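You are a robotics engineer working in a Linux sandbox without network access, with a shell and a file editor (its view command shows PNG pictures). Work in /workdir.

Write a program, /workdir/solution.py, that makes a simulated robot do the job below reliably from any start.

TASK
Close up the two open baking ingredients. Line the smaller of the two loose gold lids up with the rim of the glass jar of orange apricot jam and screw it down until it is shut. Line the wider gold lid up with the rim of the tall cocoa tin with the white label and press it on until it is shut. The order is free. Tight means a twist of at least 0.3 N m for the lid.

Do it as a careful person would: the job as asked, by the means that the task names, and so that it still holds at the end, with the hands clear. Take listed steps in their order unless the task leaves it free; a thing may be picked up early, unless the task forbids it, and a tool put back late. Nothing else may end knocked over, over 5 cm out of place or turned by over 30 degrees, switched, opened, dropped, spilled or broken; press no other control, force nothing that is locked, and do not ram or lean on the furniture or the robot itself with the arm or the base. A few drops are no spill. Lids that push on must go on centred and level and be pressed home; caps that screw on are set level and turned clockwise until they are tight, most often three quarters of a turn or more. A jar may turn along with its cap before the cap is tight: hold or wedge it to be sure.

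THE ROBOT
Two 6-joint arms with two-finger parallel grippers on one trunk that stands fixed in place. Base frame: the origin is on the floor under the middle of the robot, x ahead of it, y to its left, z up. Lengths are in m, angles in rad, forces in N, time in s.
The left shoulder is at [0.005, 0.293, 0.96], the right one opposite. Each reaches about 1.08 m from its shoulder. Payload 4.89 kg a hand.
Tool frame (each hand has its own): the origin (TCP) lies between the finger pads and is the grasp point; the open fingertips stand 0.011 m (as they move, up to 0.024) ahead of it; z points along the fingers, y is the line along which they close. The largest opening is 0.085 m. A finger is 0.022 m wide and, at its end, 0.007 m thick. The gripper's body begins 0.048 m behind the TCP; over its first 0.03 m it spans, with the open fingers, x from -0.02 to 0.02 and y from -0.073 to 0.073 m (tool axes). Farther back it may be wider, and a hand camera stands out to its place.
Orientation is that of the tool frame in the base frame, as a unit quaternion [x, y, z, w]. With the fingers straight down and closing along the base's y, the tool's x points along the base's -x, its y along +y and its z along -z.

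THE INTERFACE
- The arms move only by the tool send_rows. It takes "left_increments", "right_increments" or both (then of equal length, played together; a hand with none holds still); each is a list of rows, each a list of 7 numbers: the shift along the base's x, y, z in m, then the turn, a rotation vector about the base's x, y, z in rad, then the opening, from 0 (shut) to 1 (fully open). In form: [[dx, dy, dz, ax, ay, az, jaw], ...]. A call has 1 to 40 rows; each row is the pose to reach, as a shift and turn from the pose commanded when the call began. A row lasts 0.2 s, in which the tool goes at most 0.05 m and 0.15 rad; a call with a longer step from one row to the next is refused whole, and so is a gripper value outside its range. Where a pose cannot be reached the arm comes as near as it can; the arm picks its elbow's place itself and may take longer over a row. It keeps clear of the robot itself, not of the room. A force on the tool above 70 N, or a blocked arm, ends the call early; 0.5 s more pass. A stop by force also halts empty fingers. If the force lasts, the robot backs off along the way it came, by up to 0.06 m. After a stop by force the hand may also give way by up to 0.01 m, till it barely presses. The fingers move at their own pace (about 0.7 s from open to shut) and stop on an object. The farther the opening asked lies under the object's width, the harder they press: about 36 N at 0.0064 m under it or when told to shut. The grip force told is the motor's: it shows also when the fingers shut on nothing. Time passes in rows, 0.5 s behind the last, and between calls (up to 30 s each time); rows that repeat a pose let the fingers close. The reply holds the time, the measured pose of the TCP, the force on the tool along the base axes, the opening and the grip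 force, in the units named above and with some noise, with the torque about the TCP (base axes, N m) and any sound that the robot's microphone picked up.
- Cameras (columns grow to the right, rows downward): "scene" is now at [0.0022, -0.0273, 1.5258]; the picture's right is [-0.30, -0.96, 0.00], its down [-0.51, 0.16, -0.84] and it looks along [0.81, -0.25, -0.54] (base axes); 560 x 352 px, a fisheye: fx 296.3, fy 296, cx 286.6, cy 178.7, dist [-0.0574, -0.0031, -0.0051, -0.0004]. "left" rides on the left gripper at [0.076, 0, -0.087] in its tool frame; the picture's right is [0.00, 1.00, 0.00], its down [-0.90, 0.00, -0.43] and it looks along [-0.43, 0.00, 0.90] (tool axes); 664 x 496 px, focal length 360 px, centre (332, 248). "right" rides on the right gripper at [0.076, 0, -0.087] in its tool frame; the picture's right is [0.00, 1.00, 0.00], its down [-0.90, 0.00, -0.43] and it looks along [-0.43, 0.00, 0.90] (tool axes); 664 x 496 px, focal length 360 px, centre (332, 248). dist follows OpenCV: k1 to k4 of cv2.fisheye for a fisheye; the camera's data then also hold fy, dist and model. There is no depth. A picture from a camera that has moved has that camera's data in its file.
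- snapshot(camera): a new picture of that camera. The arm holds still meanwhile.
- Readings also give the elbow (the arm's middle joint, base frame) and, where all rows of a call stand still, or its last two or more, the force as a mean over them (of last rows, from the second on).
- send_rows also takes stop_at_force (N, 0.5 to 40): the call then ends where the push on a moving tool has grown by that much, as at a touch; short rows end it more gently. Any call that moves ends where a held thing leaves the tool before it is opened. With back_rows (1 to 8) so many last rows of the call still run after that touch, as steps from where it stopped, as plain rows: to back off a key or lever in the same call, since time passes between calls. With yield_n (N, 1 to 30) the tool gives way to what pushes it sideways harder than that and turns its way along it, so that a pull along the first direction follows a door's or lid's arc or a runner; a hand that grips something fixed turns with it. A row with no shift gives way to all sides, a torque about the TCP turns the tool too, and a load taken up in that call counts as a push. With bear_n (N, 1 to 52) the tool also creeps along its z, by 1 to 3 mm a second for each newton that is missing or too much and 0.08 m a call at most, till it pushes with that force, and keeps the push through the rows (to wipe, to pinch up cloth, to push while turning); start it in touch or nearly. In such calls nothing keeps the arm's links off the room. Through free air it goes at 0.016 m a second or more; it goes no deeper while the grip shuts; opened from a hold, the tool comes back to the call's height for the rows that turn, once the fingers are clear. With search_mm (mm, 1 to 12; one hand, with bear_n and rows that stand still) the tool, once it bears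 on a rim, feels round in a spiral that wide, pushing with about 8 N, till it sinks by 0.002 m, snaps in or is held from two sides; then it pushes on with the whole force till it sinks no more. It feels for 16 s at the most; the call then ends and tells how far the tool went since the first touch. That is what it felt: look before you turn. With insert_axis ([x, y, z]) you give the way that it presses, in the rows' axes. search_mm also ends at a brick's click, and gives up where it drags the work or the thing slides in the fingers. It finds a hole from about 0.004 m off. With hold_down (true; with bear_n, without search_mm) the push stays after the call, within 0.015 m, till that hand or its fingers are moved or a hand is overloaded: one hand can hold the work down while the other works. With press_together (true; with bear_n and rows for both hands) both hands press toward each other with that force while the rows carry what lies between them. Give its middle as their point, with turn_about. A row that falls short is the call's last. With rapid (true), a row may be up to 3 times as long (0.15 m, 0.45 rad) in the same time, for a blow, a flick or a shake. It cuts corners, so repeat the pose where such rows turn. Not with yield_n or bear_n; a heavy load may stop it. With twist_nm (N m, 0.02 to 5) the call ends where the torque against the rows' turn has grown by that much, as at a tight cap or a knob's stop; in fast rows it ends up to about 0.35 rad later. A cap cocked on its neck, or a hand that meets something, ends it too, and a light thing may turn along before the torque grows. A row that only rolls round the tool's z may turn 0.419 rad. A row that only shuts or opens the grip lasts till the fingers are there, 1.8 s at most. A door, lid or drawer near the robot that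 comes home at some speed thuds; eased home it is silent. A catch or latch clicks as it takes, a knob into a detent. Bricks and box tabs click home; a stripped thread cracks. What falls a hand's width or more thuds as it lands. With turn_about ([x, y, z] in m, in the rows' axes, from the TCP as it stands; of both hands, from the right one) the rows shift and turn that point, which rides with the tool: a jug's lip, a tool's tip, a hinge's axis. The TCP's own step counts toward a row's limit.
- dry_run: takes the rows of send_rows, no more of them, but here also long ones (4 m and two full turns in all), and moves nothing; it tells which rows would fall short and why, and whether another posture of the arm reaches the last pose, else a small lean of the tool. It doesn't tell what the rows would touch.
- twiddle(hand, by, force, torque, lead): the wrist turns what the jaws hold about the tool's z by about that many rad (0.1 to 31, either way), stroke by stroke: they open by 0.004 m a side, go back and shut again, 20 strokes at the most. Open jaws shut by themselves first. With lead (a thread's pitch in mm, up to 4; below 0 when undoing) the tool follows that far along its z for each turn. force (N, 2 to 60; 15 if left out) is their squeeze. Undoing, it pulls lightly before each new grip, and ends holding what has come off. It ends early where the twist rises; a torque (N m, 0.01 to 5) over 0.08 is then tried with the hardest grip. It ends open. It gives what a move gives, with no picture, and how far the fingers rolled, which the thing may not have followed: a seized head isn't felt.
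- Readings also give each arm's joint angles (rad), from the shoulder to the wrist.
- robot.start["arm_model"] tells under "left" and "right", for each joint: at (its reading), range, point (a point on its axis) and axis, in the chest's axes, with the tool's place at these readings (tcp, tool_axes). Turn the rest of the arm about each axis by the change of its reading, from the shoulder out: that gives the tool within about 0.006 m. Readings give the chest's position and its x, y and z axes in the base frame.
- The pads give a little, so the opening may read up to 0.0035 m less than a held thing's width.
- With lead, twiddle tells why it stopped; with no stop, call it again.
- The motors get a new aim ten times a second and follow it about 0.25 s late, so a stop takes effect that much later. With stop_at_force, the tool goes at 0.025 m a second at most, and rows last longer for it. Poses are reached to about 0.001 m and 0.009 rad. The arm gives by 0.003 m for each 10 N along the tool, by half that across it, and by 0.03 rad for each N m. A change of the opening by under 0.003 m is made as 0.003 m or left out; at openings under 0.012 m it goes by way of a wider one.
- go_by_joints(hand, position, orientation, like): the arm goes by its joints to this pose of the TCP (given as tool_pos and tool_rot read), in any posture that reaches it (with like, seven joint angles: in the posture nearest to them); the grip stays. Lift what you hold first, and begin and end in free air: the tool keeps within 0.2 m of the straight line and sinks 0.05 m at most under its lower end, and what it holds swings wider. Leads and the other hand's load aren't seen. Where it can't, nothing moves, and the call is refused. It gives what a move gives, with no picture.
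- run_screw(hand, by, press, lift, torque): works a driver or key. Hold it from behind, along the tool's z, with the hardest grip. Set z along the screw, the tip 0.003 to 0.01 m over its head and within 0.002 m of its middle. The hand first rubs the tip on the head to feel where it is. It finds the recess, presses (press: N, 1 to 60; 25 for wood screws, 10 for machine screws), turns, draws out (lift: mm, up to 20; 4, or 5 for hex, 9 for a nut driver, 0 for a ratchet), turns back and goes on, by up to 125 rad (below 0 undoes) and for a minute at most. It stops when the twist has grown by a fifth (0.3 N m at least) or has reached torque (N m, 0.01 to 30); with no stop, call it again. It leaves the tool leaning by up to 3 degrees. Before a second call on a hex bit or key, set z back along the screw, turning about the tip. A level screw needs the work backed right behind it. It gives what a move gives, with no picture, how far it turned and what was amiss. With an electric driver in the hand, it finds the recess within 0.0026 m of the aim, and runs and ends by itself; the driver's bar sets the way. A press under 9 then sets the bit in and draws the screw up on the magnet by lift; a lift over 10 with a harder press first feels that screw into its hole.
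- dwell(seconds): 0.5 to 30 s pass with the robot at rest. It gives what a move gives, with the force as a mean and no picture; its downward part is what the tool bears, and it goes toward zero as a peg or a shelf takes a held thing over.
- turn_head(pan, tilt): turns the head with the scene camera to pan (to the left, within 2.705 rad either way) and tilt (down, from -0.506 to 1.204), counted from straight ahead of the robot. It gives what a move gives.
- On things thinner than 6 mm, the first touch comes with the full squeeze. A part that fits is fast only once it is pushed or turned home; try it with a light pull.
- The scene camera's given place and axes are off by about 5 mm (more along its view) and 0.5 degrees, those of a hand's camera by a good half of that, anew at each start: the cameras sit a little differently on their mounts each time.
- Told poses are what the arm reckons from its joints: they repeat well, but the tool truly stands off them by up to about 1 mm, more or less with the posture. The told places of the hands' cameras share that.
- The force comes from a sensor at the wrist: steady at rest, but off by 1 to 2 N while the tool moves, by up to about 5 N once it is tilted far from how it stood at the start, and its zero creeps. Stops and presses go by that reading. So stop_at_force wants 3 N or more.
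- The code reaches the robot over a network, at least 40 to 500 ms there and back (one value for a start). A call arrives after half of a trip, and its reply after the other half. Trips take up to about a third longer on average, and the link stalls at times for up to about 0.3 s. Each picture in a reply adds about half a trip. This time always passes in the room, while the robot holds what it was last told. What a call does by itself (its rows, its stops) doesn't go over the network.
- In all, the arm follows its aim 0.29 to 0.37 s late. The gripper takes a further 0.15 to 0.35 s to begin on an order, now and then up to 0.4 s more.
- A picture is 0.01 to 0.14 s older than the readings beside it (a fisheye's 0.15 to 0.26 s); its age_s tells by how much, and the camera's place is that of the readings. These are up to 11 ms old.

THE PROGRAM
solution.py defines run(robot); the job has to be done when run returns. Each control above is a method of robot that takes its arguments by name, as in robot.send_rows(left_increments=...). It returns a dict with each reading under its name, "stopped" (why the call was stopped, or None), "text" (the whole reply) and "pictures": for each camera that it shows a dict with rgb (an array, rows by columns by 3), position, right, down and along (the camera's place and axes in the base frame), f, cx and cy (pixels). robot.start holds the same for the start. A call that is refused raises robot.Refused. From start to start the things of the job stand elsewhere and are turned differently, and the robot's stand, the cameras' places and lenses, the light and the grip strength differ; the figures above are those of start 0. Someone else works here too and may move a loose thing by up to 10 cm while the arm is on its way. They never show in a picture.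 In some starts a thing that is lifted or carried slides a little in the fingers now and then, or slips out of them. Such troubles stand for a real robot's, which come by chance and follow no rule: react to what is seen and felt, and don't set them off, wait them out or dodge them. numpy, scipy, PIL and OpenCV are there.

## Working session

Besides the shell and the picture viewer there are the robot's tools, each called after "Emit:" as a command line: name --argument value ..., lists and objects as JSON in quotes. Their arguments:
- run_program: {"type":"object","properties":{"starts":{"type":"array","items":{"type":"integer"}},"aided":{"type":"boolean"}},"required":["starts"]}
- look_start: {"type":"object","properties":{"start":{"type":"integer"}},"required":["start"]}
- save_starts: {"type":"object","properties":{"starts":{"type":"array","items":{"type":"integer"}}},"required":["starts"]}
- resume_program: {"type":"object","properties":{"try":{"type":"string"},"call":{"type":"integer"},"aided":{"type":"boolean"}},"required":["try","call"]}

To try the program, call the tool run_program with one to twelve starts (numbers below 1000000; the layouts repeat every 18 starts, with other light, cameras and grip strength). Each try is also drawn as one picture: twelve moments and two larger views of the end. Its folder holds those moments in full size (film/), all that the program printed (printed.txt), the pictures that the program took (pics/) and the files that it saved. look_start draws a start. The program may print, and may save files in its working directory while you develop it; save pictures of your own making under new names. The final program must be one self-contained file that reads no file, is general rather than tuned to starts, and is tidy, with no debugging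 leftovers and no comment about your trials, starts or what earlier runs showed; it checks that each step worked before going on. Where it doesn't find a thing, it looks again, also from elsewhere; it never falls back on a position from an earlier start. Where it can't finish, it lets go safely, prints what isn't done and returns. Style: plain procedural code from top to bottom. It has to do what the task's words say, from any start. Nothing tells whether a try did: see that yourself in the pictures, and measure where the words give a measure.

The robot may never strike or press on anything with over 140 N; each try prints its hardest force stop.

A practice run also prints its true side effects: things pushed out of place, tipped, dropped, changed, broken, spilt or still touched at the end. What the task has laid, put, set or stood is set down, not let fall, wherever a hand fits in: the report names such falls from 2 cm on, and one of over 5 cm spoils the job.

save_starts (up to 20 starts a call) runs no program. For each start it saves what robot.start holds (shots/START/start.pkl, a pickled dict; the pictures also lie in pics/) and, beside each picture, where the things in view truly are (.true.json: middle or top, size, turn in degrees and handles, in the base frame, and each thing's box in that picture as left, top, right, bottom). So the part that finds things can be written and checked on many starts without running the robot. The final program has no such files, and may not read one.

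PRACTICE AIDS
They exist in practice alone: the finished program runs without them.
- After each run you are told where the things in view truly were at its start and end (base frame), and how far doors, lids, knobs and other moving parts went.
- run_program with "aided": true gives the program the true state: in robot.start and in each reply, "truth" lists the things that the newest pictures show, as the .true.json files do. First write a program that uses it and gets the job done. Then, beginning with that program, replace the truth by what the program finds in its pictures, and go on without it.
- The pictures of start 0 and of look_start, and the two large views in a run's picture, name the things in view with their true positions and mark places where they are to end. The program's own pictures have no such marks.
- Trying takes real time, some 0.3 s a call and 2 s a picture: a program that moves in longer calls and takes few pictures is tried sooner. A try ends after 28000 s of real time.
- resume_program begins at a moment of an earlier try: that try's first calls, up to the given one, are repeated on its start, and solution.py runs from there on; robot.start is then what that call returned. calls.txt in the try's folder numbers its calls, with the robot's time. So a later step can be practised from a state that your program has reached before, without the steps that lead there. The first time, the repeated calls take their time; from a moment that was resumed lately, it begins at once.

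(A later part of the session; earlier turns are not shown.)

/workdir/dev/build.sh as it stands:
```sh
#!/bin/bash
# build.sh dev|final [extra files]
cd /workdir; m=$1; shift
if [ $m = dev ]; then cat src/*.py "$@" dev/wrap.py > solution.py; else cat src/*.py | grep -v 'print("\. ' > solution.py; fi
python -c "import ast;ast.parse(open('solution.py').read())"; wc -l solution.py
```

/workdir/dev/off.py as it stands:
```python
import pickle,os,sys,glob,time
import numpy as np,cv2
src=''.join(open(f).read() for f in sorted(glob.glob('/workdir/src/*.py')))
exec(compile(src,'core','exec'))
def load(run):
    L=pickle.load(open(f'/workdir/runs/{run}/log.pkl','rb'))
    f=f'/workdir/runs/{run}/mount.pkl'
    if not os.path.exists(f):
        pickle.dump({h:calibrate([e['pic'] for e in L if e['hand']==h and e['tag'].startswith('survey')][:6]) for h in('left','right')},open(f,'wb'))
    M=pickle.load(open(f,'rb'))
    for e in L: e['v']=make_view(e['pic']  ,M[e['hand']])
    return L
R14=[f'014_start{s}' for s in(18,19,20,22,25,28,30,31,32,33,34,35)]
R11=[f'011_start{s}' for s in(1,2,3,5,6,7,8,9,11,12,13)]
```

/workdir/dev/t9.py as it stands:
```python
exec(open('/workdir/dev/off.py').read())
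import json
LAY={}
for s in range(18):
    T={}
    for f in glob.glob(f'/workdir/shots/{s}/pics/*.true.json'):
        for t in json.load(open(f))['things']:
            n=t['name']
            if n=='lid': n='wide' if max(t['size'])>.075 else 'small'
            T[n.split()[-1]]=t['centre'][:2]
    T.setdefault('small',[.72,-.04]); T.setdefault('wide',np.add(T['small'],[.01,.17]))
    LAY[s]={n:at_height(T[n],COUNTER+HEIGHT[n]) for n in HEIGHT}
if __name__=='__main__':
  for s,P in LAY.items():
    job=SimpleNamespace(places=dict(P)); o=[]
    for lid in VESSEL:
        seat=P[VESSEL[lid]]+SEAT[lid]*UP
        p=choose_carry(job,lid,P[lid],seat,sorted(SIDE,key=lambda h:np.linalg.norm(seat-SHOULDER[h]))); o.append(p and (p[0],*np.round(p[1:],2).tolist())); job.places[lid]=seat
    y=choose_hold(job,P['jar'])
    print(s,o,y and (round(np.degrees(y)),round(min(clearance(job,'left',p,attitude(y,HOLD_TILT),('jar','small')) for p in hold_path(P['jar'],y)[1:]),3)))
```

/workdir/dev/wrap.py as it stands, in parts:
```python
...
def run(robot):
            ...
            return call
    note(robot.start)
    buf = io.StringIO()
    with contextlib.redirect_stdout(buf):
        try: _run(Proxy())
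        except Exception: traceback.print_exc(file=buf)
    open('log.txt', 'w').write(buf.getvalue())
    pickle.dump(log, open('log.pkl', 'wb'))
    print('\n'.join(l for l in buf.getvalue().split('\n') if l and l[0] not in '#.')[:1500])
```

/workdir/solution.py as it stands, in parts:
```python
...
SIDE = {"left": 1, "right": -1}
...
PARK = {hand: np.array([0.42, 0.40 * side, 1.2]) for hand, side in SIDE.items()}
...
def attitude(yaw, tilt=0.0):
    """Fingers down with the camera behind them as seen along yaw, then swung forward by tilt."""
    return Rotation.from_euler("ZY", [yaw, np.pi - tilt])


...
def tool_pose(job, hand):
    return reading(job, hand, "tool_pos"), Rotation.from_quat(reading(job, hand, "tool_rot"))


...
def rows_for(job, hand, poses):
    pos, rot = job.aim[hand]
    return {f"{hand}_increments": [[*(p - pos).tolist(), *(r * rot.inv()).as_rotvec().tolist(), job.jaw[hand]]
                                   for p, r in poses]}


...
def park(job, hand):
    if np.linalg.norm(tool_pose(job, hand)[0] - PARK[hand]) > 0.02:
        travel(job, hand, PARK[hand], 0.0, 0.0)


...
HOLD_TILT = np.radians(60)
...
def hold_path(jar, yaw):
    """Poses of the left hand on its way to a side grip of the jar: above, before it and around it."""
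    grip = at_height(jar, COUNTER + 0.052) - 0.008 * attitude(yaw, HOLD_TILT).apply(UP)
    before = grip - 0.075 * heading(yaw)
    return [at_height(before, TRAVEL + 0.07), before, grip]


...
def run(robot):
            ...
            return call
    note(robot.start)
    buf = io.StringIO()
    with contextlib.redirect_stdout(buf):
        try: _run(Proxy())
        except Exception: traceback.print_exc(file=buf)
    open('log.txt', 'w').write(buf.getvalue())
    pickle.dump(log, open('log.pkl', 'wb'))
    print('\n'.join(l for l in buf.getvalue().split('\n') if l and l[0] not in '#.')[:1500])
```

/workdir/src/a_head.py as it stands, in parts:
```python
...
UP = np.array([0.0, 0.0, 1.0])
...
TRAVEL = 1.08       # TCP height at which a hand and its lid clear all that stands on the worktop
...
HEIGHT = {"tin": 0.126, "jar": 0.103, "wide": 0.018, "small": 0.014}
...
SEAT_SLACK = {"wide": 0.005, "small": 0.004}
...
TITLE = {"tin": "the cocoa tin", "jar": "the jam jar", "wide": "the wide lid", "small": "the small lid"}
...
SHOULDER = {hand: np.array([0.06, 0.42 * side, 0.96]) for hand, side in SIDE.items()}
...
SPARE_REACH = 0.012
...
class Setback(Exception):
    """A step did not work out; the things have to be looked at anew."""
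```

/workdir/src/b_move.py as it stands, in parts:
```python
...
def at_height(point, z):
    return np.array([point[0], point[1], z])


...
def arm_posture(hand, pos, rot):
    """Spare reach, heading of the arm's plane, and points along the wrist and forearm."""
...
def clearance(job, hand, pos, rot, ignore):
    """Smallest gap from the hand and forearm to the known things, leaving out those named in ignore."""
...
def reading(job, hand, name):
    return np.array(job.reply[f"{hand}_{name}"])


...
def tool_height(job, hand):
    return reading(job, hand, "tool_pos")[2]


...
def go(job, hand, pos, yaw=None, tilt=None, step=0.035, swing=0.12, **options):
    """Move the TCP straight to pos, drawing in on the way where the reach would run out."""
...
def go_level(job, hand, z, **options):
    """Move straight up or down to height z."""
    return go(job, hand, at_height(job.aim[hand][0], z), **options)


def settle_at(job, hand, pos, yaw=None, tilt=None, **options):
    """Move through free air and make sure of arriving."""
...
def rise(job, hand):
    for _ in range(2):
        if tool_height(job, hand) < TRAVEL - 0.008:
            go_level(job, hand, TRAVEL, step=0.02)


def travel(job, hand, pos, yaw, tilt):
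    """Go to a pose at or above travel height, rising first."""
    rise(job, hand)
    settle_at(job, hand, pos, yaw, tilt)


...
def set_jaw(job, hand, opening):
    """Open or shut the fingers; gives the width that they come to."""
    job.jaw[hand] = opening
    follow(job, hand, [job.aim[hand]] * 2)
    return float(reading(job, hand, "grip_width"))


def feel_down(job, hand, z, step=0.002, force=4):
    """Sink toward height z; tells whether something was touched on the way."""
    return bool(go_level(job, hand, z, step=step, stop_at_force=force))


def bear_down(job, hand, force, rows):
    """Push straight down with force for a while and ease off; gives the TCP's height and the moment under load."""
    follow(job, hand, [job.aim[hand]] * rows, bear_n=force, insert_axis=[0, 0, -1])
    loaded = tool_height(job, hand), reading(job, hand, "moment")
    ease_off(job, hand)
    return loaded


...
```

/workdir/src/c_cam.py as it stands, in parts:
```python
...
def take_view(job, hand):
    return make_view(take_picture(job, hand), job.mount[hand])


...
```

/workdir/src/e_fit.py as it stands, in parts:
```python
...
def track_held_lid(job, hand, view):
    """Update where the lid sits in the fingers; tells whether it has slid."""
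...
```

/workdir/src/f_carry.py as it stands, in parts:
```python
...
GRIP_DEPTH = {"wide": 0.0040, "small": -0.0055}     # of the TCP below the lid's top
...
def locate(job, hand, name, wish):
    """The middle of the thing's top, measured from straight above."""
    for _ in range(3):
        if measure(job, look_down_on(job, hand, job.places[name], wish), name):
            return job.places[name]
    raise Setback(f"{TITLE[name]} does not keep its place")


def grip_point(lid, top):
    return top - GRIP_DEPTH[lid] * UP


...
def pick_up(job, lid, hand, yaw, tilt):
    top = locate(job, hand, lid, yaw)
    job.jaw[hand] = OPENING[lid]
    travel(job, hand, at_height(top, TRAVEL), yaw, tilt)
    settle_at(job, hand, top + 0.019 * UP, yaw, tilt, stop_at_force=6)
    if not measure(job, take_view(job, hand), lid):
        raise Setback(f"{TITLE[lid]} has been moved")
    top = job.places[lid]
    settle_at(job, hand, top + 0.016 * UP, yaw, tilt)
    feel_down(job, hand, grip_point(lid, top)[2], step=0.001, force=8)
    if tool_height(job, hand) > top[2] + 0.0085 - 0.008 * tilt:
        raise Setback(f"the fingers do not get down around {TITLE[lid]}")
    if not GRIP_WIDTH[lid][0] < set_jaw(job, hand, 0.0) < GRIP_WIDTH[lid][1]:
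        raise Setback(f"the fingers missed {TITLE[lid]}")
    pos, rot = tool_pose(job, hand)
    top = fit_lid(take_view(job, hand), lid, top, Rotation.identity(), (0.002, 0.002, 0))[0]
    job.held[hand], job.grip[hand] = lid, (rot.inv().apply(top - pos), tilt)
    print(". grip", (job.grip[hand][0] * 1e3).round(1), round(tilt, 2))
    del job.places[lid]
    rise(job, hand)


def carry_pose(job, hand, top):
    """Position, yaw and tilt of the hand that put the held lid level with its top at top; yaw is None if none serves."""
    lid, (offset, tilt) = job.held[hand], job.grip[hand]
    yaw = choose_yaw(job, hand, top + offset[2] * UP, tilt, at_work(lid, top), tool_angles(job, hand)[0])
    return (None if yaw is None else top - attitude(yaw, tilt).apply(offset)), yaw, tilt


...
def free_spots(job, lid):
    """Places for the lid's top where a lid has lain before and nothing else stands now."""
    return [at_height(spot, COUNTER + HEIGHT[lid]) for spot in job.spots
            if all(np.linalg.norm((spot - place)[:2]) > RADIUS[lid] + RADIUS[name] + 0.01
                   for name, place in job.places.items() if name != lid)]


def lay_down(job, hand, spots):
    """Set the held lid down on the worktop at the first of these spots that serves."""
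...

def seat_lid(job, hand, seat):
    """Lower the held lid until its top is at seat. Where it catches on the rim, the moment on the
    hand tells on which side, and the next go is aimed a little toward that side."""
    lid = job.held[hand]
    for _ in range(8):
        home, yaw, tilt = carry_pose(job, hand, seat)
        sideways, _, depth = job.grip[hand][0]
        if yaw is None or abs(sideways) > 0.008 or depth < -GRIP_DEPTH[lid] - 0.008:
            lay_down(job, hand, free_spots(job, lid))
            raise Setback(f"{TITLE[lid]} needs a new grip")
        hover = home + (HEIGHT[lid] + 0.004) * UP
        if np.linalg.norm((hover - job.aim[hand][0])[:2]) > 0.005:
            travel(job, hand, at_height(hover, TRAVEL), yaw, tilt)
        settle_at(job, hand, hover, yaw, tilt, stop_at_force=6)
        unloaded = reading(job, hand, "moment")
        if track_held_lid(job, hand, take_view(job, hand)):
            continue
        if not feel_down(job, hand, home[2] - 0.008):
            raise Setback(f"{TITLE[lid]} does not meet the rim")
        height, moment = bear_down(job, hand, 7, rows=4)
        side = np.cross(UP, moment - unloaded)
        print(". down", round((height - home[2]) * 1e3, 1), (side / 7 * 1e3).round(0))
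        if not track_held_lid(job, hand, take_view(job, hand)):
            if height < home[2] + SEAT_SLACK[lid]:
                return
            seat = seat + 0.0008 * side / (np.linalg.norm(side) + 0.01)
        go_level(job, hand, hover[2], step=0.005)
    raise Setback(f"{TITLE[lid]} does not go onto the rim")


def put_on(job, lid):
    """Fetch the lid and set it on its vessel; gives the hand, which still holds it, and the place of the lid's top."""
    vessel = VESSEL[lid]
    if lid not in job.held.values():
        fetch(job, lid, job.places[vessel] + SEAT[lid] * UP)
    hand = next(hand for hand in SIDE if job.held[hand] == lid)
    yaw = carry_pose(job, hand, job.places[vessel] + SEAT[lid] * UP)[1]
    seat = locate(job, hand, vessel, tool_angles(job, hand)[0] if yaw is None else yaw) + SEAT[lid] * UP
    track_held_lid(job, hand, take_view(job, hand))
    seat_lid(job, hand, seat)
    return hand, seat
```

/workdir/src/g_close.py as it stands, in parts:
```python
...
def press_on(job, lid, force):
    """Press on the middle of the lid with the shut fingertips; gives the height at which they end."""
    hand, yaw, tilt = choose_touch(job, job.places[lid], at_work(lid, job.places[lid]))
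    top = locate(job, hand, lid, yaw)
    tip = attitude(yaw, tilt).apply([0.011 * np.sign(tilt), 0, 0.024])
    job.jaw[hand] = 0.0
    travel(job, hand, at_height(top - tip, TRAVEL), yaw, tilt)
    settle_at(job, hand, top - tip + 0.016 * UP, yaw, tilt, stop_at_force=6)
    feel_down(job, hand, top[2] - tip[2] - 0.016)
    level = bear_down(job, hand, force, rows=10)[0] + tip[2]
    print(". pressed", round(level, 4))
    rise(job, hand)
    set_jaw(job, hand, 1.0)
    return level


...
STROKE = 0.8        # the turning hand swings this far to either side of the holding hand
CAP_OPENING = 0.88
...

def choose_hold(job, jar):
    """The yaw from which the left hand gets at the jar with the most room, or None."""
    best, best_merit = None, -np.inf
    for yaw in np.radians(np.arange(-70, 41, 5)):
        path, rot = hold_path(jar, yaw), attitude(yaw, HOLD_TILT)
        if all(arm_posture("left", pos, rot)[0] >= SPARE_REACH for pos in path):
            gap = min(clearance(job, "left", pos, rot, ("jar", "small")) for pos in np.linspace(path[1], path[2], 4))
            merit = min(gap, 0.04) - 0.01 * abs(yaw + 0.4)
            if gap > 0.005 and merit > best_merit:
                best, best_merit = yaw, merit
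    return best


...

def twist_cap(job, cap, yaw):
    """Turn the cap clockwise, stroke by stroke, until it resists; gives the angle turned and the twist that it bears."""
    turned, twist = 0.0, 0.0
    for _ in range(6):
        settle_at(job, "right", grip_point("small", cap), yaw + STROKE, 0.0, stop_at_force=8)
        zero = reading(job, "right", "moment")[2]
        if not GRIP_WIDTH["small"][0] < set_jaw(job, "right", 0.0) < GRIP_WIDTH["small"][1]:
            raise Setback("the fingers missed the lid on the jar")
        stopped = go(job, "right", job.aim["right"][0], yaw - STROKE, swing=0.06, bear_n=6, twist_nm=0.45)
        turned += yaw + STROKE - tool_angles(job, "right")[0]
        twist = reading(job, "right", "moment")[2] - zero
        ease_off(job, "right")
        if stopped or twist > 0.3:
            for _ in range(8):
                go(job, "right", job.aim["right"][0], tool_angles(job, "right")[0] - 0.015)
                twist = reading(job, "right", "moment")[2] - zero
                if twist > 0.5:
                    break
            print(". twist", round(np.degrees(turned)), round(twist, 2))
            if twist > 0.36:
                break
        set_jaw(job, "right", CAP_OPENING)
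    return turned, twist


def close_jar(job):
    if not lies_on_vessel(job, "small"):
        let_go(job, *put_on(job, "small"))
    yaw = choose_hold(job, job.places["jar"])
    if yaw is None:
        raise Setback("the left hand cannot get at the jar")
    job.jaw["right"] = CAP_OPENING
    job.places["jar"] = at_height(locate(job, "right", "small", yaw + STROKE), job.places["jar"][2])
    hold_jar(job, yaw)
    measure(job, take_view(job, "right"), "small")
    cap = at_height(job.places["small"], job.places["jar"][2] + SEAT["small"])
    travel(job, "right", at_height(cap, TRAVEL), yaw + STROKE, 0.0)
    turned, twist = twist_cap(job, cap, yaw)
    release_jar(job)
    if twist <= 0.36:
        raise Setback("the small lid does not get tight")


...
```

```bash
cd /workdir; cat > dev/x2.py <<'EOF'

def run(robot):
    job = SimpleNamespace(robot=robot, reply=robot.start, jaw=dict.fromkeys(SIDE, 1.0), held=dict.fromkeys(SIDE), grip={}, mount={}, places={}, spots=[], holding=None)
    job.aim = {hand: tool_pose(job, hand) for hand in SIDE}
    park(job, 'left'); park(job, 'right')
    first = True
    for jar in ([0.598, -0.276, 1.0], [0.775, -0.369, 1.0]):
      for deg in (-60, -40, -20, 0, 10, 20, 30):
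        yaw = np.radians(deg); above, before, grip = hold_path(np.array(jar), yaw)
        out = []
        for via in ([(PARK['left'], attitude(yaw, HOLD_TILT))], [], [(np.array([0.62, 0.0, 1.15]), attitude(yaw, 0.3))]):
            poses = via + [(p, attitude(yaw, HOLD_TILT)) for p in (above, before, grip)]
            r = robot.dry_run(**rows_for(job, 'left', poses))
            if first: print({k: v for k, v in r.items() if k != 'pictures'}); first = False
            out.append(r['text'][:110].replace('\n', '|'))
        print(jar[0], deg, out)
EOF
dev/build.sh dev dev/x2.py; sed -i 's/\[:1500\])/[:7000])/' solution.py; python dev/t9.py 2>&1 | tail -3; python - <<'EOF'
__name__='x'
exec(open('/workdir/dev/t9.py').read())
for s,P in LAY.items(): print(s,{k:v[:2].round(3).tolist() for k,v in P.items()})
EOF
```

```text
913 solution.py
  File "/workdir/dev/t9.py", line 18, in <module>
    p=choose_carry(job,lid,P[lid],seat,sorted(SIDE,key=lambda h:np.linalg.norm(seat-SHOULDER[h]))); o.append(p and (p[0],*np.round(p[1:],2).tolist())); job.places[lid]=seat
TypeError: choose_carry() takes 4 positional arguments but 5 were given
0 {'tin': [0.78, 0.02], 'jar': [0.775, -0.369], 'wide': [0.68, 0.13], 'small': [0.67, -0.04]}
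1 {'tin': [0.563, -0.157], 'jar': [0.598, -0.276], 'wide': [0.63, 0.13], 'small': [0.62, -0.04]}
2 {'tin': [0.73, -0.03], 'jar': [0.641, -0.208], 'wide': [0.63, 0.08], 'small': [0.62, -0.09]}
3 {'tin': [0.78, 0.02], 'jar': [0.776, -0.223], 'wide': [0.68, 0.13], 'small': [0.67, -0.04]}
4 {'tin': [0.83, 0.02], 'jar': [0.824, -0.192], 'wide': [0.73, 0.13], 'small': [0.72, -0.04]}
5 {'tin': [0.78, -0.03], 'jar': [0.77, -0.224], 'wide': [0.68, 0.08], 'small': [0.67, -0.09]}
6 {'tin': [0.78, -0.03], 'jar': [0.787, -0.227], 'wide': [0.68, 0.08], 'small': [0.67, -0.09]}
7 {'tin': [0.83, -0.03], 'jar': [0.631, -0.337], 'wide': [0.73, 0.08], 'small': [0.72, -0.09]}
8 {'tin': [0.73, 0.02], 'jar': [0.665, -0.203], 'wide': [0.63, 0.13], 'small': [0.62, -0.04]}
9 {'tin': [0.78, -0.03], 'jar': [0.702, -0.208], 'wide': [0.68, 0.08], 'small': [0.67, -0.09]}
10 {'tin': [0.837, -0.158], 'jar': [0.649, -0.259], 'wide': [0.73, 0.13], 'small': [0.72, -0.04]}
11 {'tin': [0.78, 0.07], 'jar': [0.802, -0.341], 'wide': [0.68, 0.18], 'small': [0.67, 0.01]}
12 {'tin': [0.759, -0.036], 'jar': [0.684, -0.411], 'wide': [0.68, 0.08], 'small': [0.67, -0.09]}
13 {'tin': [0.733, 0.233], 'jar': [0.663, -0.336], 'wide': [0.73, 0.13], 'small': [0.72, -0.04]}
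14 {'tin': [0.73, 0.02], 'jar': [0.595, -0.154], 'wide': [0.63, 0.13], 'small': [0.62, -0.04]}
15 {'tin': [0.743, -0.168], 'jar': [0.703, -0.286], 'wide': [0.68, 0.13], 'small': [0.67, -0.04]}
16 {'tin': [0.804, -0.101], 'jar': [0.648, -0.144], 'wide': [0.73, 0.13], 'small': [0.72, -0.04]}
17 {'tin': [0.78, 0.02], 'jar': [0.679, -0.263], 'wide': [0.68, 0.13], 'small': [0.67, -0.04]}
```

Emit:
run_program --starts '[1]' --aided true

```text
start 1: the program ran to its end; ended at 7 s after 44 calls; force stops 0; side effects: none; picture: runs/018_start1/film.png
truly, at the start (base frame, m): apricot jam jar middle [0.598, -0.276, 0.951], turned -135.0 degrees; cocoa tin middle [0.563, -0.157, 0.963], turned 131.0 degrees; lid middle [0.63, 0.13, 0.909], turned -90.0 degrees; lid middle [0.62, -0.04, 0.907], turned -90.0 degrees
truly, at the end (base frame, m): apricot jam jar middle [0.598, -0.276, 0.951], turned -135.0 degrees; cocoa tin middle [0.563, -0.157, 0.963], turned 131.0 degrees; lid middle [0.63, 0.13, 0.909], turned -90.0 degrees
ow is in reach', 'every row is in reach']
0.598 20 ["left hand would fall short: row 2, 3, 4 (row 2: the arm would meet the robot's body; short by 0.282 m and 0.0 ", 'left hand would fall short: row 1, 2, 3 (row 1: the arm would meet the other arm; short by 0.028 m and 0.035 r', 'left hand would fall short: row 2, 3, 4 (row 2: the arm would meet the other arm; short by 0.07 m and 0.157 ra']
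0.598 30 ["left hand would fall short: row 2, 3, 4 (row 2: the arm would meet the robot's body; short by 0.465 m and 0.0 ", 'left hand would fall short: row 1, 2, 3 (row 1: the arm would meet the other arm; short by 0.085 m and 0.122 r', 'left hand would fall short: row 2, 3, 4 (row 2: the arm would meet the other arm; short by 0.109 m and 0.244 r']
0.775 -60 ['every row is in reach', 'every row is in reach', 'every row is in reach']
0.775 -40 ['every row is in reach', 'every row is in reach', 'every row is in reach']
0.775 -20 ["left hand would fall short: row 1 (row 1: the arm would meet the robot's body; short by 0.0 m and 0.122 rad; a", 'every row is in reach', 'every row is in reach']
0.775 0 ['left hand would fall short: row 2, 3, 4 (row 2: the arm would meet the other arm; short by 0.084 m and 0.0 rad', 'left hand would fall short: row 1, 2, 3 (row 1: the arm would meet the other arm; short by 0.074 m and 0.105 r', 'left hand would fall short: row 2, 3, 4 (row 2: the arm would meet the other arm; short by 0.056 m and 0.105 r']
0.775 10 ['left hand would fall short: row 2, 3, 4 (row 2: the arm would meet the other arm; short by 0.142 m and 0.0 rad', 'left hand would fall short: row 1, 2, 3 (row 1: the arm would meet the other arm; short by 0.115 m and 0.14 ra', 'left hand would fall short: row 2, 3, 4 (row 2: joint 3 at its end (1 is at the shoulder); short by 0.096 m an']
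0.775 20 ['left hand would fall short: row 2, 3, 4 (row 2: the arm would meet the other arm; short by 0.197 m and 0.0 rad', 'left hand would fall short: row 1, 2, 3 (row 1: the arm would meet the other arm; short by 0.143 m and 0.175 r', 'left hand would fall short: row 2, 3, 4 (row 2: joint 3 at its end (1 is at the shoulder); short by 0.153 m an']
0.775 30 ["left hand would fall short: row 2, 3, 4 (row 2: the arm would meet the robot's body; short by 0.507 m and 0.0 ", 'left hand would fall short: row 1, 2, 3 (row 1: joint 3 at its end (1 is at the shoulder); short by 0.181 m an', 'left hand would fall short: row 2, 3, 4 (row 2: joint 3 at its end (1 is at the shoulder); short by 0.21 m and']
```

```bash
cd /workdir; head -c 2600 runs/018_start1/log.txt | grep -v '^#' | cut -c1-700
```

```text
{'stopped': None, 'text': 'every row is in reach', 'every row is in reach': '', 'truth': [{'name': 'apricot jam jar', 'centre': [0.598, -0.276, 0.951], 'size': [0.072, 0.072, 0.103], 'yaw': -135.0, 'tilt': 0, 'foot_top_z': [0.9, 1.003]}, {'name': 'cocoa tin', 'centre': [0.563, -0.157, 0.963], 'size': [0.078, 0.078, 0.126], 'yaw': 131.0, 'tilt': 0, 'foot_top_z': [0.9, 1.026]}, {'name': 'lid', 'centre': [0.63, 0.13, 0.909], 'size': [0.086, 0.086, 0.018], 'yaw': -90.0, 'tilt': 0, 'foot_top_z': [0.9, 0.918]}]}
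0.598 -60 ['every row is in reach', 'every row is in reach', 'every row is in reach']
0.598 -40 ['every row is in reach', 'every row is in reach', 'every row is in reach']
0.598 -20 ["left hand would fall short: row 1 (row 1: the arm would meet the robot's body; short by 0.0 m and 0.122 rad; a", 'every row is in reach', 'every row is in reach']
0.598 0 ['every row is in reach', 'every row is in reach', 'every row is in reach']
0.598 10 ['every row is in reach', 'every row is in reach', 'every row is in reach']
0.598 20 ["left hand would fall short: row 2, 3, 4 (row 2: the arm would meet the robot's body; short by 0.282 m and 0.0 ", 'left hand would fall short: row 1, 2, 3 (row 1: the arm would meet the other arm; short by 0.028 m and 0.035 r', 'left hand would fall short: row 2, 3, 4 (row 2: the arm would meet the other arm; short by 0.07 m and 0.157 ra']
0.598 30 ["left hand would fall short: row 2, 3, 4 (row 2: the arm would meet the robot's body; short by 0.465 m and 0.0 ", 'left hand would fall short: row 1, 2, 3 (row 1: the arm would meet the other arm; short by 0.085 m and 0.122 r', 'left hand would fall short: row 2, 3, 4 (row 2: the arm would meet the other arm; short by 0.109 m and 0.244 r']
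0.775 -60 ['every row is in reach', 'every row is in reach', 'every row is in reach']
0.775 -40 ['every row is in reach', 'every row is in reach', 'every row is in reach']
0.775 -20 ["left hand would fall short: row 1 (row 1: the arm would meet the robot's body; short by 0.0 m and 0.122 rad; a", 'every row is in reach', 'every row is in reach']
0.775 0 ['left hand would fall short: row 2, 3, 4 (row 2: the arm would meet the other arm; short by 0.084 m and 0.0 rad', 'left hand would fall short: row 1, 2, 3 (row 1: the arm would meet the other arm; short by 0.074 m and 0.105 r', 'left hand would fall short: row 2, 3, 4 (row 2: the arm wou
```

```bash
cd /workdir; python - <<'EOF'
p='src/f_carry.py'; s=open(p).read()
i=s.index('def seat_lid'); j=s.index('def put_on')
s=s[:i]+'''def next_aim(catches):
    """The sideways shift that most likely lets the lid in, given where it caught on the rim and on which side."""
    shifts = 0.00025 * np.array(list(itertools.product(range(-16, 17), range(-16, 17), [0])))
    odds = (1 + (shifts**2).sum(axis=1) / 0.0015**2)**-2.5
    for shift, side in catches:
        apart = np.linalg.norm(shifts - shift, axis=1)
        odds *= np.clip((apart - 0.0005) / 0.0005, 0.02, 1) * np.exp(1.2 * (shifts - shift) @ side / (apart + 1e-4))
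    return shifts[((np.linalg.norm(shifts - shifts[:, None], axis=2) < 0.0008) @ odds).argmax()]


def seat_lid(job, hand, seat):
    """Lower the held lid until its top is at seat, lifting it and aiming anew where it catches on the rim."""
    lid, catches = job.held[hand], []
    for _ in range(14):
        home, yaw, tilt = carry_pose(job, hand, seat)
        sideways, _, depth = job.grip[hand][0]
        if yaw is None or abs(sideways) > 0.008 or depth < -GRIP_DEPTH[lid] - 0.008:
            lay_down(job, hand, free_spots(job, lid))
            raise Setback(f"{TITLE[lid]} needs a new grip")
        hover = home + next_aim(catches) + (HEIGHT[lid] + 0.002) * UP
        if np.linalg.norm((hover - job.aim[hand][0])[:2]) > 0.008:
            travel(job, hand, at_height(hover, TRAVEL), yaw, tilt)
        settle_at(job, hand, hover, yaw, tilt, stop_at_force=6)
        unloaded = reading(job, hand, "moment")
        touched = feel_down(job, hand, home[2] - 0.008)
        height, moment = bear_down(job, hand, 7, rows=4) if touched else (None, None)
        if track_held_lid(job, hand, take_view(job, hand)):
            catches = []
        elif not touched:
            raise Setback(f"{TITLE[lid]} does not meet the rim")
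        elif height < home[2] + SEAT_SLACK[lid]:
            print("seated", len(catches), round((height - home[2]) * 1e3, 1), (attitude(yaw, 0).inv().apply(tool_pose(job, hand)[0] - home)[:2] * 1e3).round(1))
            return
        else:
            side = np.cross(UP, moment - unloaded)
            catches.append((at_height(tool_pose(job, hand)[0] - home, 0), side / (np.linalg.norm(side) + 0.02)))
            print(". caught", round((height - home[2]) * 1e3, 1), (catches[-1][0] * 1e3).round(1), (side / 7 * 1e3).round(0))
        go_level(job, hand, hover[2], step=0.005)
    raise Setback(f"{TITLE[lid]} does not go onto the rim")


'''+s[j:]
s=s.replace('print("seated"','print(". !seated"').replace('print(". grip"','print(". !grip"')
open(p,'w').write(s)

p='src/g_close.py'; s=open(p).read()
i=s.index('def choose_hold'); j=s.index('def twist_cap')
s=s[:i]+'''def hold_yaws(job, jar):
    """The yaws from which the left hand gets at the jar, the one with the most room first."""
    merits = {}
    for yaw in np.radians(np.arange(-70, 31, 5)):
        path, rot = hold_path(jar, yaw), attitude(yaw, HOLD_TILT)
        if all(arm_posture("left", pos, rot)[0] >= SPARE_REACH for pos in path):
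            gap = min(clearance(job, "left", pos, rot, ("jar", "small")) for pos in np.linspace(path[1], path[2], 4))
            if gap > 0.002:
                merits[yaw] = min(gap, 0.04) - 0.01 * abs(yaw + 0.4)
    return sorted(merits, key=merits.get, reverse=True)


def arms_fit(job, cap, yaw):
    """Whether the left hand can come in from yaw and the right one can then turn the cap."""
    left = [(pos, attitude(yaw, HOLD_TILT)) for pos in hold_path(cap, yaw)]
    right = [(grip_point("small", cap), attitude(yaw + swing)) for swing in (STROKE, 0.0, -STROKE)]
    rows = {**rows_for(job, "left", left + left[-1:] * 3), **rows_for(job, "right", [job.aim["right"]] * 3 + right)}
    text = job.robot.dry_run(**rows)["text"]
    print(". fit", round(np.degrees(yaw)), text[:150])
    return "fall short" not in text


def hold_jar(job, yaw):
    above, before, grip = hold_path(job.places["jar"], yaw)
    job.jaw["left"] = 1.0
    travel(job, "left", above, yaw, HOLD_TILT)
    job.holding = yaw
    settle_at(job, "left", before, yaw, HOLD_TILT, stop_at_force=6)
    settle_at(job, "left", grip, yaw, HOLD_TILT, step=0.004, stop_at_force=5)
    if not 0.064 < set_jaw(job, "left", 0.0) < 0.076:
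        raise Setback("the left hand missed the jar")


def release_jar(job):
    """Open both hands and take them away from the jar."""
    set_jaw(job, "right", CAP_OPENING)
    rise(job, "right")
    set_jaw(job, "left", 1.0)
    above, before, _ = hold_path(job.places["jar"], job.holding)
    if tool_height(job, "left") < before[2] + 0.01:
        go(job, "left", before, step=0.008)
    go(job, "left", above)
    job.holding = None
    park(job, "left")


'''+s[j:]
s=s.replace('''    yaw = choose_hold(job, job.places["jar"])
    if yaw is None:
        raise Setback("the left hand cannot get at the jar")
    job.jaw["right"] = CAP_OPENING
    job.places["jar"] = at_height(locate(job, "right", "small", yaw + STROKE), job.places["jar"][2])
    hold_jar(job, yaw)
''','''    job.jaw["right"] = CAP_OPENING
    cap = locate(job, "right", "small", 0.0)
    job.places["jar"] = at_height(cap, job.places["jar"][2])
    yaw = next((yaw for yaw in hold_yaws(job, cap) if arms_fit(job, cap, yaw)), None)
    if yaw is None:
        raise Setback("the left hand cannot get at the jar")
    print(". !hold", round(np.degrees(yaw)))
    hold_jar(job, yaw)
''').replace('print(". twist"','print(". !twist"').replace('print(". pressed"','print(". !pressed"')
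open(p,'w').write(s)
p='dev/wrap.py'; s=open(p).read()
s=s.replace("""    print('\\n'.join(l for l in buf.getvalue().split('\\n') if l and l[0] not in '#.')[:1500])""","""    print('; '.join(l.replace('. !', '') for l in buf.getvalue().split('\\n') if l and (l[0] not in '#.' or l.startswith('. !')))[:1500])""")
open(p,'w').write(s)
p='dev/t9.py'; s=open(p).read()
s=s.replace(",sorted(SIDE,key=lambda h:np.linalg.norm(seat-SHOULDER[h])))",")").replace("y=choose_hold(job,P['jar'])","y=hold_yaws(job,P['jar'])")
s=s[:s.index("    print(s,o,y and")]+"    print(s,o,[(round(np.degrees(a)),round(1e3*min(clearance(job,'left',p,attitude(a,HOLD_TILT),('jar','small')) for p in hold_path(P['jar'],a)[1:]))) for a in y[:6]])\n"
open(p,'w').write(s)
EOF
python dev/t9.py; dev/build.sh dev
```

```text
0 [('left', -2.94, 0.0), ('right', 2.87, 0.0)] [(-30, 98), (-35, 81), (-40, 64), (-45, 46), (-50, 29), (-55, 14)]
1 [('right', 2.1, 0.0), ('right', -1.3, 0.0)] [(20, 11), (15, 9), (10, 7), (5, 5), (0, 2)]
2 [('right', 3.04, 0.0), ('right', -1.88, 0.0)] [(-25, 83), (-20, 86), (-30, 81), (-15, 90), (-35, 79), (-10, 95)]
3 [('left', -2.94, 0.0), ('right', 2.87, 0.0)] [(-25, 62), (-20, 68), (-30, 57), (-15, 75), (-35, 53), (-10, 83)]
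4 [('left', -2.92, -0.18), ('right', 2.85, 0.0)] [(-25, 76), (-20, 78), (-30, 69), (-15, 81), (-35, 59), (-10, 85)]
5 [('right', 3.11, 0.0), ('right', 2.9, 0.0)] [(-25, 63), (-20, 68), (-30, 55), (-15, 72), (-35, 47), (-10, 75)]
6 [('right', 3.11, 0.0), ('right', 2.9, 0.0)] [(-25, 57), (-20, 58), (-30, 49), (-15, 60), (-10, 63), (-35, 40)]
7 [('right', 3.08, -0.18), ('right', 2.88, 0.0)] [(-25, 235), (-20, 245), (-30, 225), (-15, 255), (-35, 214), (-10, 265)]
8 [('left', -2.96, 0.0), ('right', 2.9, 0.0)] [(-25, 112), (-20, 114), (-30, 108), (-15, 116), (-35, 102), (-10, 119)]
9 [('right', 3.11, 0.0), ('right', -1.9, 0.0)] [(-25, 77), (-20, 80), (-30, 75), (-15, 84), (-35, 73), (-10, 88)]
10 [('right', -2.17, -0.18), ('right', -2.15, 0.0)] [(-25, 125), (-20, 128), (-30, 123), (-15, 131), (-35, 120), (-10, 135)]
11 [('left', -1.87, 0.0), ('right', -1.87, 0.0)] [(-25, 118), (-30, 101), (-35, 83), (-40, 65), (-45, 47), (-50, 30)]
12 [('right', 3.01, 0.0), ('right', 2.9, 0.0)] [(-25, 151), (-20, 167), (-30, 135), (-35, 119), (-40, 103), (-45, 87)]
13 [('left', 2.28, 0.0), ('right', 2.15, 0.0)] [(-25, 281), (-20, 295), (-30, 267), (-15, 307), (-35, 252), (-10, 318)]
14 [('left', -2.96, 0.0), ('right', -1.8, 0.0)] [(-25, 112), (-20, 117), (-30, 108), (-15, 122), (-35, 105), (-10, 127)]
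15 [('right', -2.14, 0.0), ('right', -2.03, 0.0)] [(10, 34), (5, 32), (0, 31), (-5, 25), (-10, 19), (-15, 14)]
16 [('right', -2.17, -0.18), ('right', 1.75, 0.0)] [(-25, 83), (-20, 87), (-30, 79), (-15, 91), (-35, 76), (-10, 95)]
17 [('left', -2.94, 0.0), ('right', 2.87, 0.0)] [(-25, 147), (-20, 156), (-30, 138), (-15, 165), (-35, 129), (-10, 175)]
917 solution.py
```

Emit:
run_program --starts '[0,1,5,8,10,12]' --aided true

```text
start 0: the program ran to its end; ended at 328 s after 148 calls; force stops 0; side effects: none; picture: runs/019_start0/film.png
truly, at the start (base frame, m): apricot jam jar middle [0.775, -0.369, 0.951], turned 165.0 degrees; cocoa tin middle [0.78, 0.02, 0.963], turned -90.0 degrees; lid middle [0.68, 0.13, 0.909], turned -90.0 degrees; lid middle [0.67, -0.04, 0.907], turned -90.0 degrees
truly, at the end (base frame, m): apricot jam jar middle [0.775, -0.369, 0.951], turned 164.0 degrees; cocoa tin middle [0.779, 0.02, 0.963], turned -90.0 degrees; lid middle [0.775, -0.369, 1.0], turned -10.0 degrees
truly, parts that move: top drawer slides from 0 (shut) to 475 (open) mm: 0 at the start, 0 to 0 on the way, 0 at the end; second drawer slides from 0 (shut) to 475 (open) mm: 0 at the start, 0 to 0 on the way, 0 at the end; left middle cupboard door turns from 0 (shut) to 108 (open) degrees: 0 at the start, 0 to 0 on the way, 0 at the end
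grip [-0.2  0.5 -4. ] 0.0; seated 0 -0.9 [0.5 0.1]; pressed 1.0285; the cocoa tin is shut; grip [0.5 0.6 5.9] 0.0; seated 0 -0.7 [ 0.2 -0.3]; hold -30; twist 262 0.51; the jam jar is shut

start 1: the program ran to its end; ended at 414 s after 223 calls; force stops 0; side effects: none; picture: runs/019_start1/film.png
truly, at the start (base frame, m): apricot jam jar middle [0.598, -0.276, 0.951], turned -135.0 degrees; cocoa tin middle [0.563, -0.157, 0.963], turned 131.0 degrees; lid middle [0.63, 0.13, 0.909], turned -90.0 degrees; lid middle [0.62, -0.04, 0.907], turned -90.0 degrees
truly, at the end (base frame, m): apricot jam jar middle [0.597, -0.275, 0.951], turned -135.0 degrees; cocoa tin middle [0.562, -0.157, 0.963], turned 130.0 degrees; lid middle [0.597, -0.275, 1.002], turned -124.0 degrees; lid middle [0.562, -0.157, 1.02], turned -91.0 degrees
truly, parts that move: top drawer slides from 0 (shut) to 475 (open) mm: 0 at the start, 0 to 0 on the way, 0 at the end; second drawer slides from 0 (shut) to 475 (open) mm: 0 at the start, 0 to 0 on the way, 0 at the end; left middle cupboard door turns from 0 (shut) to 108 (open) degrees: 0 at the start, 0 to 0 on the way, 0 at the end
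grip [-0.2 -0.3 -3.5] 0.0; seated 1 3.2 [-0.7  0.6]; pressed 1.0286; the cocoa tin is shut; grip [-0.9  0.7  5.5] 0.0; seated 0 -1.0 [-0.6 -0.3]; setback: the left hand cannot get at the jar; setback: the left hand cannot get at the jar; setback: the left hand cannot get at the jar; setback: the left hand cannot get at the jar; not done: the jam jar is not shut

start 5: the program ran to its end; ended at 325 s after 148 calls; force stops 0; side effects: none; picture: runs/019_start5/film.png
truly, at the start (base frame, m): apricot jam jar middle [0.77, -0.224, 0.951], turned 151.0 degrees; cocoa tin middle [0.78, -0.03, 0.963], turned -90.0 degrees; lid middle [0.67, -0.09, 0.907], turned -90.0 degrees; lid middle [0.68, 0.08, 0.909], turned -90.0 degrees
truly, at the end (base frame, m): apricot jam jar middle [0.769, -0.224, 0.951], turned 152.0 degrees; cocoa tin middle [0.779, -0.034, 0.963], turned -90.0 degrees; lid middle [0.769, -0.224, 1.0], turned -19.0 degrees
truly, parts that move: top drawer slides from 0 (shut) to 475 (open) mm: 0 at the start, 0 to 0 on the way, 0 at the end; second drawer slides from 0 (shut) to 475 (open) mm: 0 at the start, 0 to 0 on the way, 0 at the end; left middle cupboard door turns from 0 (shut) to 108 (open) degrees: 0 at the start, 0 to 0 on the way, 0 at the end
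grip [-0.7 -0.1  7.1] 0.0; seated 0 -1.4 [0.2 0.1]; pressed 1.0275; the cocoa tin is shut; grip [0.1 0.  5.5] 0.0; seated 0 -1.0 [ 0.2 -0.7]; hold -25; twist 274 0.54; the jam jar is shut

start 8: the program ran to its end; ended at 461 s after 201 calls; force stops 0; side effects: none; picture: runs/019_start8/film.png
truly, at the start (base frame, m): apricot jam jar middle [0.665, -0.203, 0.951], turned -22.0 degrees; cocoa tin middle [0.73, 0.02, 0.963], turned -90.0 degrees; lid middle [0.63, 0.13, 0.909], turned -90.0 degrees; lid middle [0.62, -0.04, 0.907], turned -90.0 degrees; side plate middle [0.858, 0.279, 0.916], turned -70.0 degrees; side plate middle [0.858, 0.28, 0.91], turned -90.0 degrees
truly, at the end (base frame, m): apricot jam jar middle [0.665, -0.204, 0.951], turned -22.0 degrees; cocoa tin middle [0.729, 0.02, 0.963], turned -90.0 degrees; lid middle [0.665, -0.204, 1.0], turned 0.0 degrees
truly, parts that move: top drawer slides from 0 (shut) to 475 (open) mm: 0 at the start, 0 to 0 on the way, 0 at the end; second drawer slides from 0 (shut) to 475 (open) mm: 0 at the start, 0 to 0 on the way, 0 at the end; left middle cupboard door turns from 0 (shut) to 108 (open) degrees: 0 at the start, 0 to 0 on the way, 0 at the end
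grip [ 0.1  1.5 -3.9] 0.0; seated 0 -1.2 [-0.1 -0.4]; pressed 1.0287; the cocoa tin is shut; grip [-0.3  0.3  5.5] 0.0; setback: the small lid needs a new grip; grip [-0.2  0.2  5.1] 0.0; seated 0 -0.6 [-0.1  0.3]; hold -25; twist 261 0.51; the jam jar is shut

start 10: the program ran to its end; ended at 335 s after 145 calls; force stops 0; side effects: none; picture: runs/019_start10/film.png
truly, at the start (base frame, m): apricot jam jar middle [0.649, -0.259, 0.951], turned -12.0 degrees; cocoa tin middle [0.837, -0.158, 0.963], turned -113.0 degrees
truly, at the end (base frame, m): apricot jam jar middle [0.65, -0.258, 0.951], turned -12.0 degrees; cocoa tin middle [0.837, -0.158, 0.963], turned -113.0 degrees; lid middle [0.65, -0.258, 1.0], turned 8.0 degrees
truly, parts that move: top drawer slides from 0 (shut) to 475 (open) mm: 0 at the start, 0 to 0 on the way, 0 at the end; second drawer slides from 0 (shut) to 475 (open) mm: 0 at the start, 0 to 0 on the way, 0 at the end; left middle cupboard door turns from 0 (shut) to 108 (open) degrees: 0 at the start, 0 to 0 on the way, 0 at the end
grip [ 0.3 -0.3 -3.9] -0.18; seated 0 -1.2 [0.1 0.2]; pressed 1.0277; the cocoa tin is shut; grip [-0.2  0.1  5.6] 0.0; seated 0 -0.9 [ 0.1 -0.5]; hold -25; twist 262 0.51; the jam jar is shut

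start 12: the program ran to its end; ended at 500 s after 206 calls; force stops 0; side effects: none; picture: runs/019_start12/film.png
truly, at the start (base frame, m): apricot jam jar middle [0.684, -0.411, 0.951], turned 30.0 degrees; cocoa tin middle [0.759, -0.036, 0.963], turned -103.0 degrees; lid middle [0.67, -0.09, 0.907], turned -90.0 degrees
truly, at the end (base frame, m): apricot jam jar middle [0.682, -0.411, 0.951], turned 30.0 degrees; cocoa tin middle [0.758, -0.036, 0.963], turned -102.0 degrees
truly, parts that move: top drawer slides from 0 (shut) to 475 (open) mm: 0 at the start, 0 to 0 on the way, 0 at the end; second drawer slides from 0 (shut) to 475 (open) mm: 0 at the start, 0 to 0 on the way, 0 at the end; left middle cupboard door turns from 0 (shut) to 108 (open) degrees: 0 at the start, 0 to 0 on the way, 0 at the end
grip [-0.2  0.5 -3.1] 0.0; seated 0 2.7 [-0.1 -0.4]; pressed 1.0285; the cocoa tin is shut; grip [-0.3  0.3  5.9] 0.0; seated 0 2.6 [0.6 0.1]; setback: the small lid is no longer where it was; setback: the small lid is no longer where it was; setback: the small lid is no longer where it was; setback: the small lid is no longer where it was; not done: the jam jar is not shut
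```

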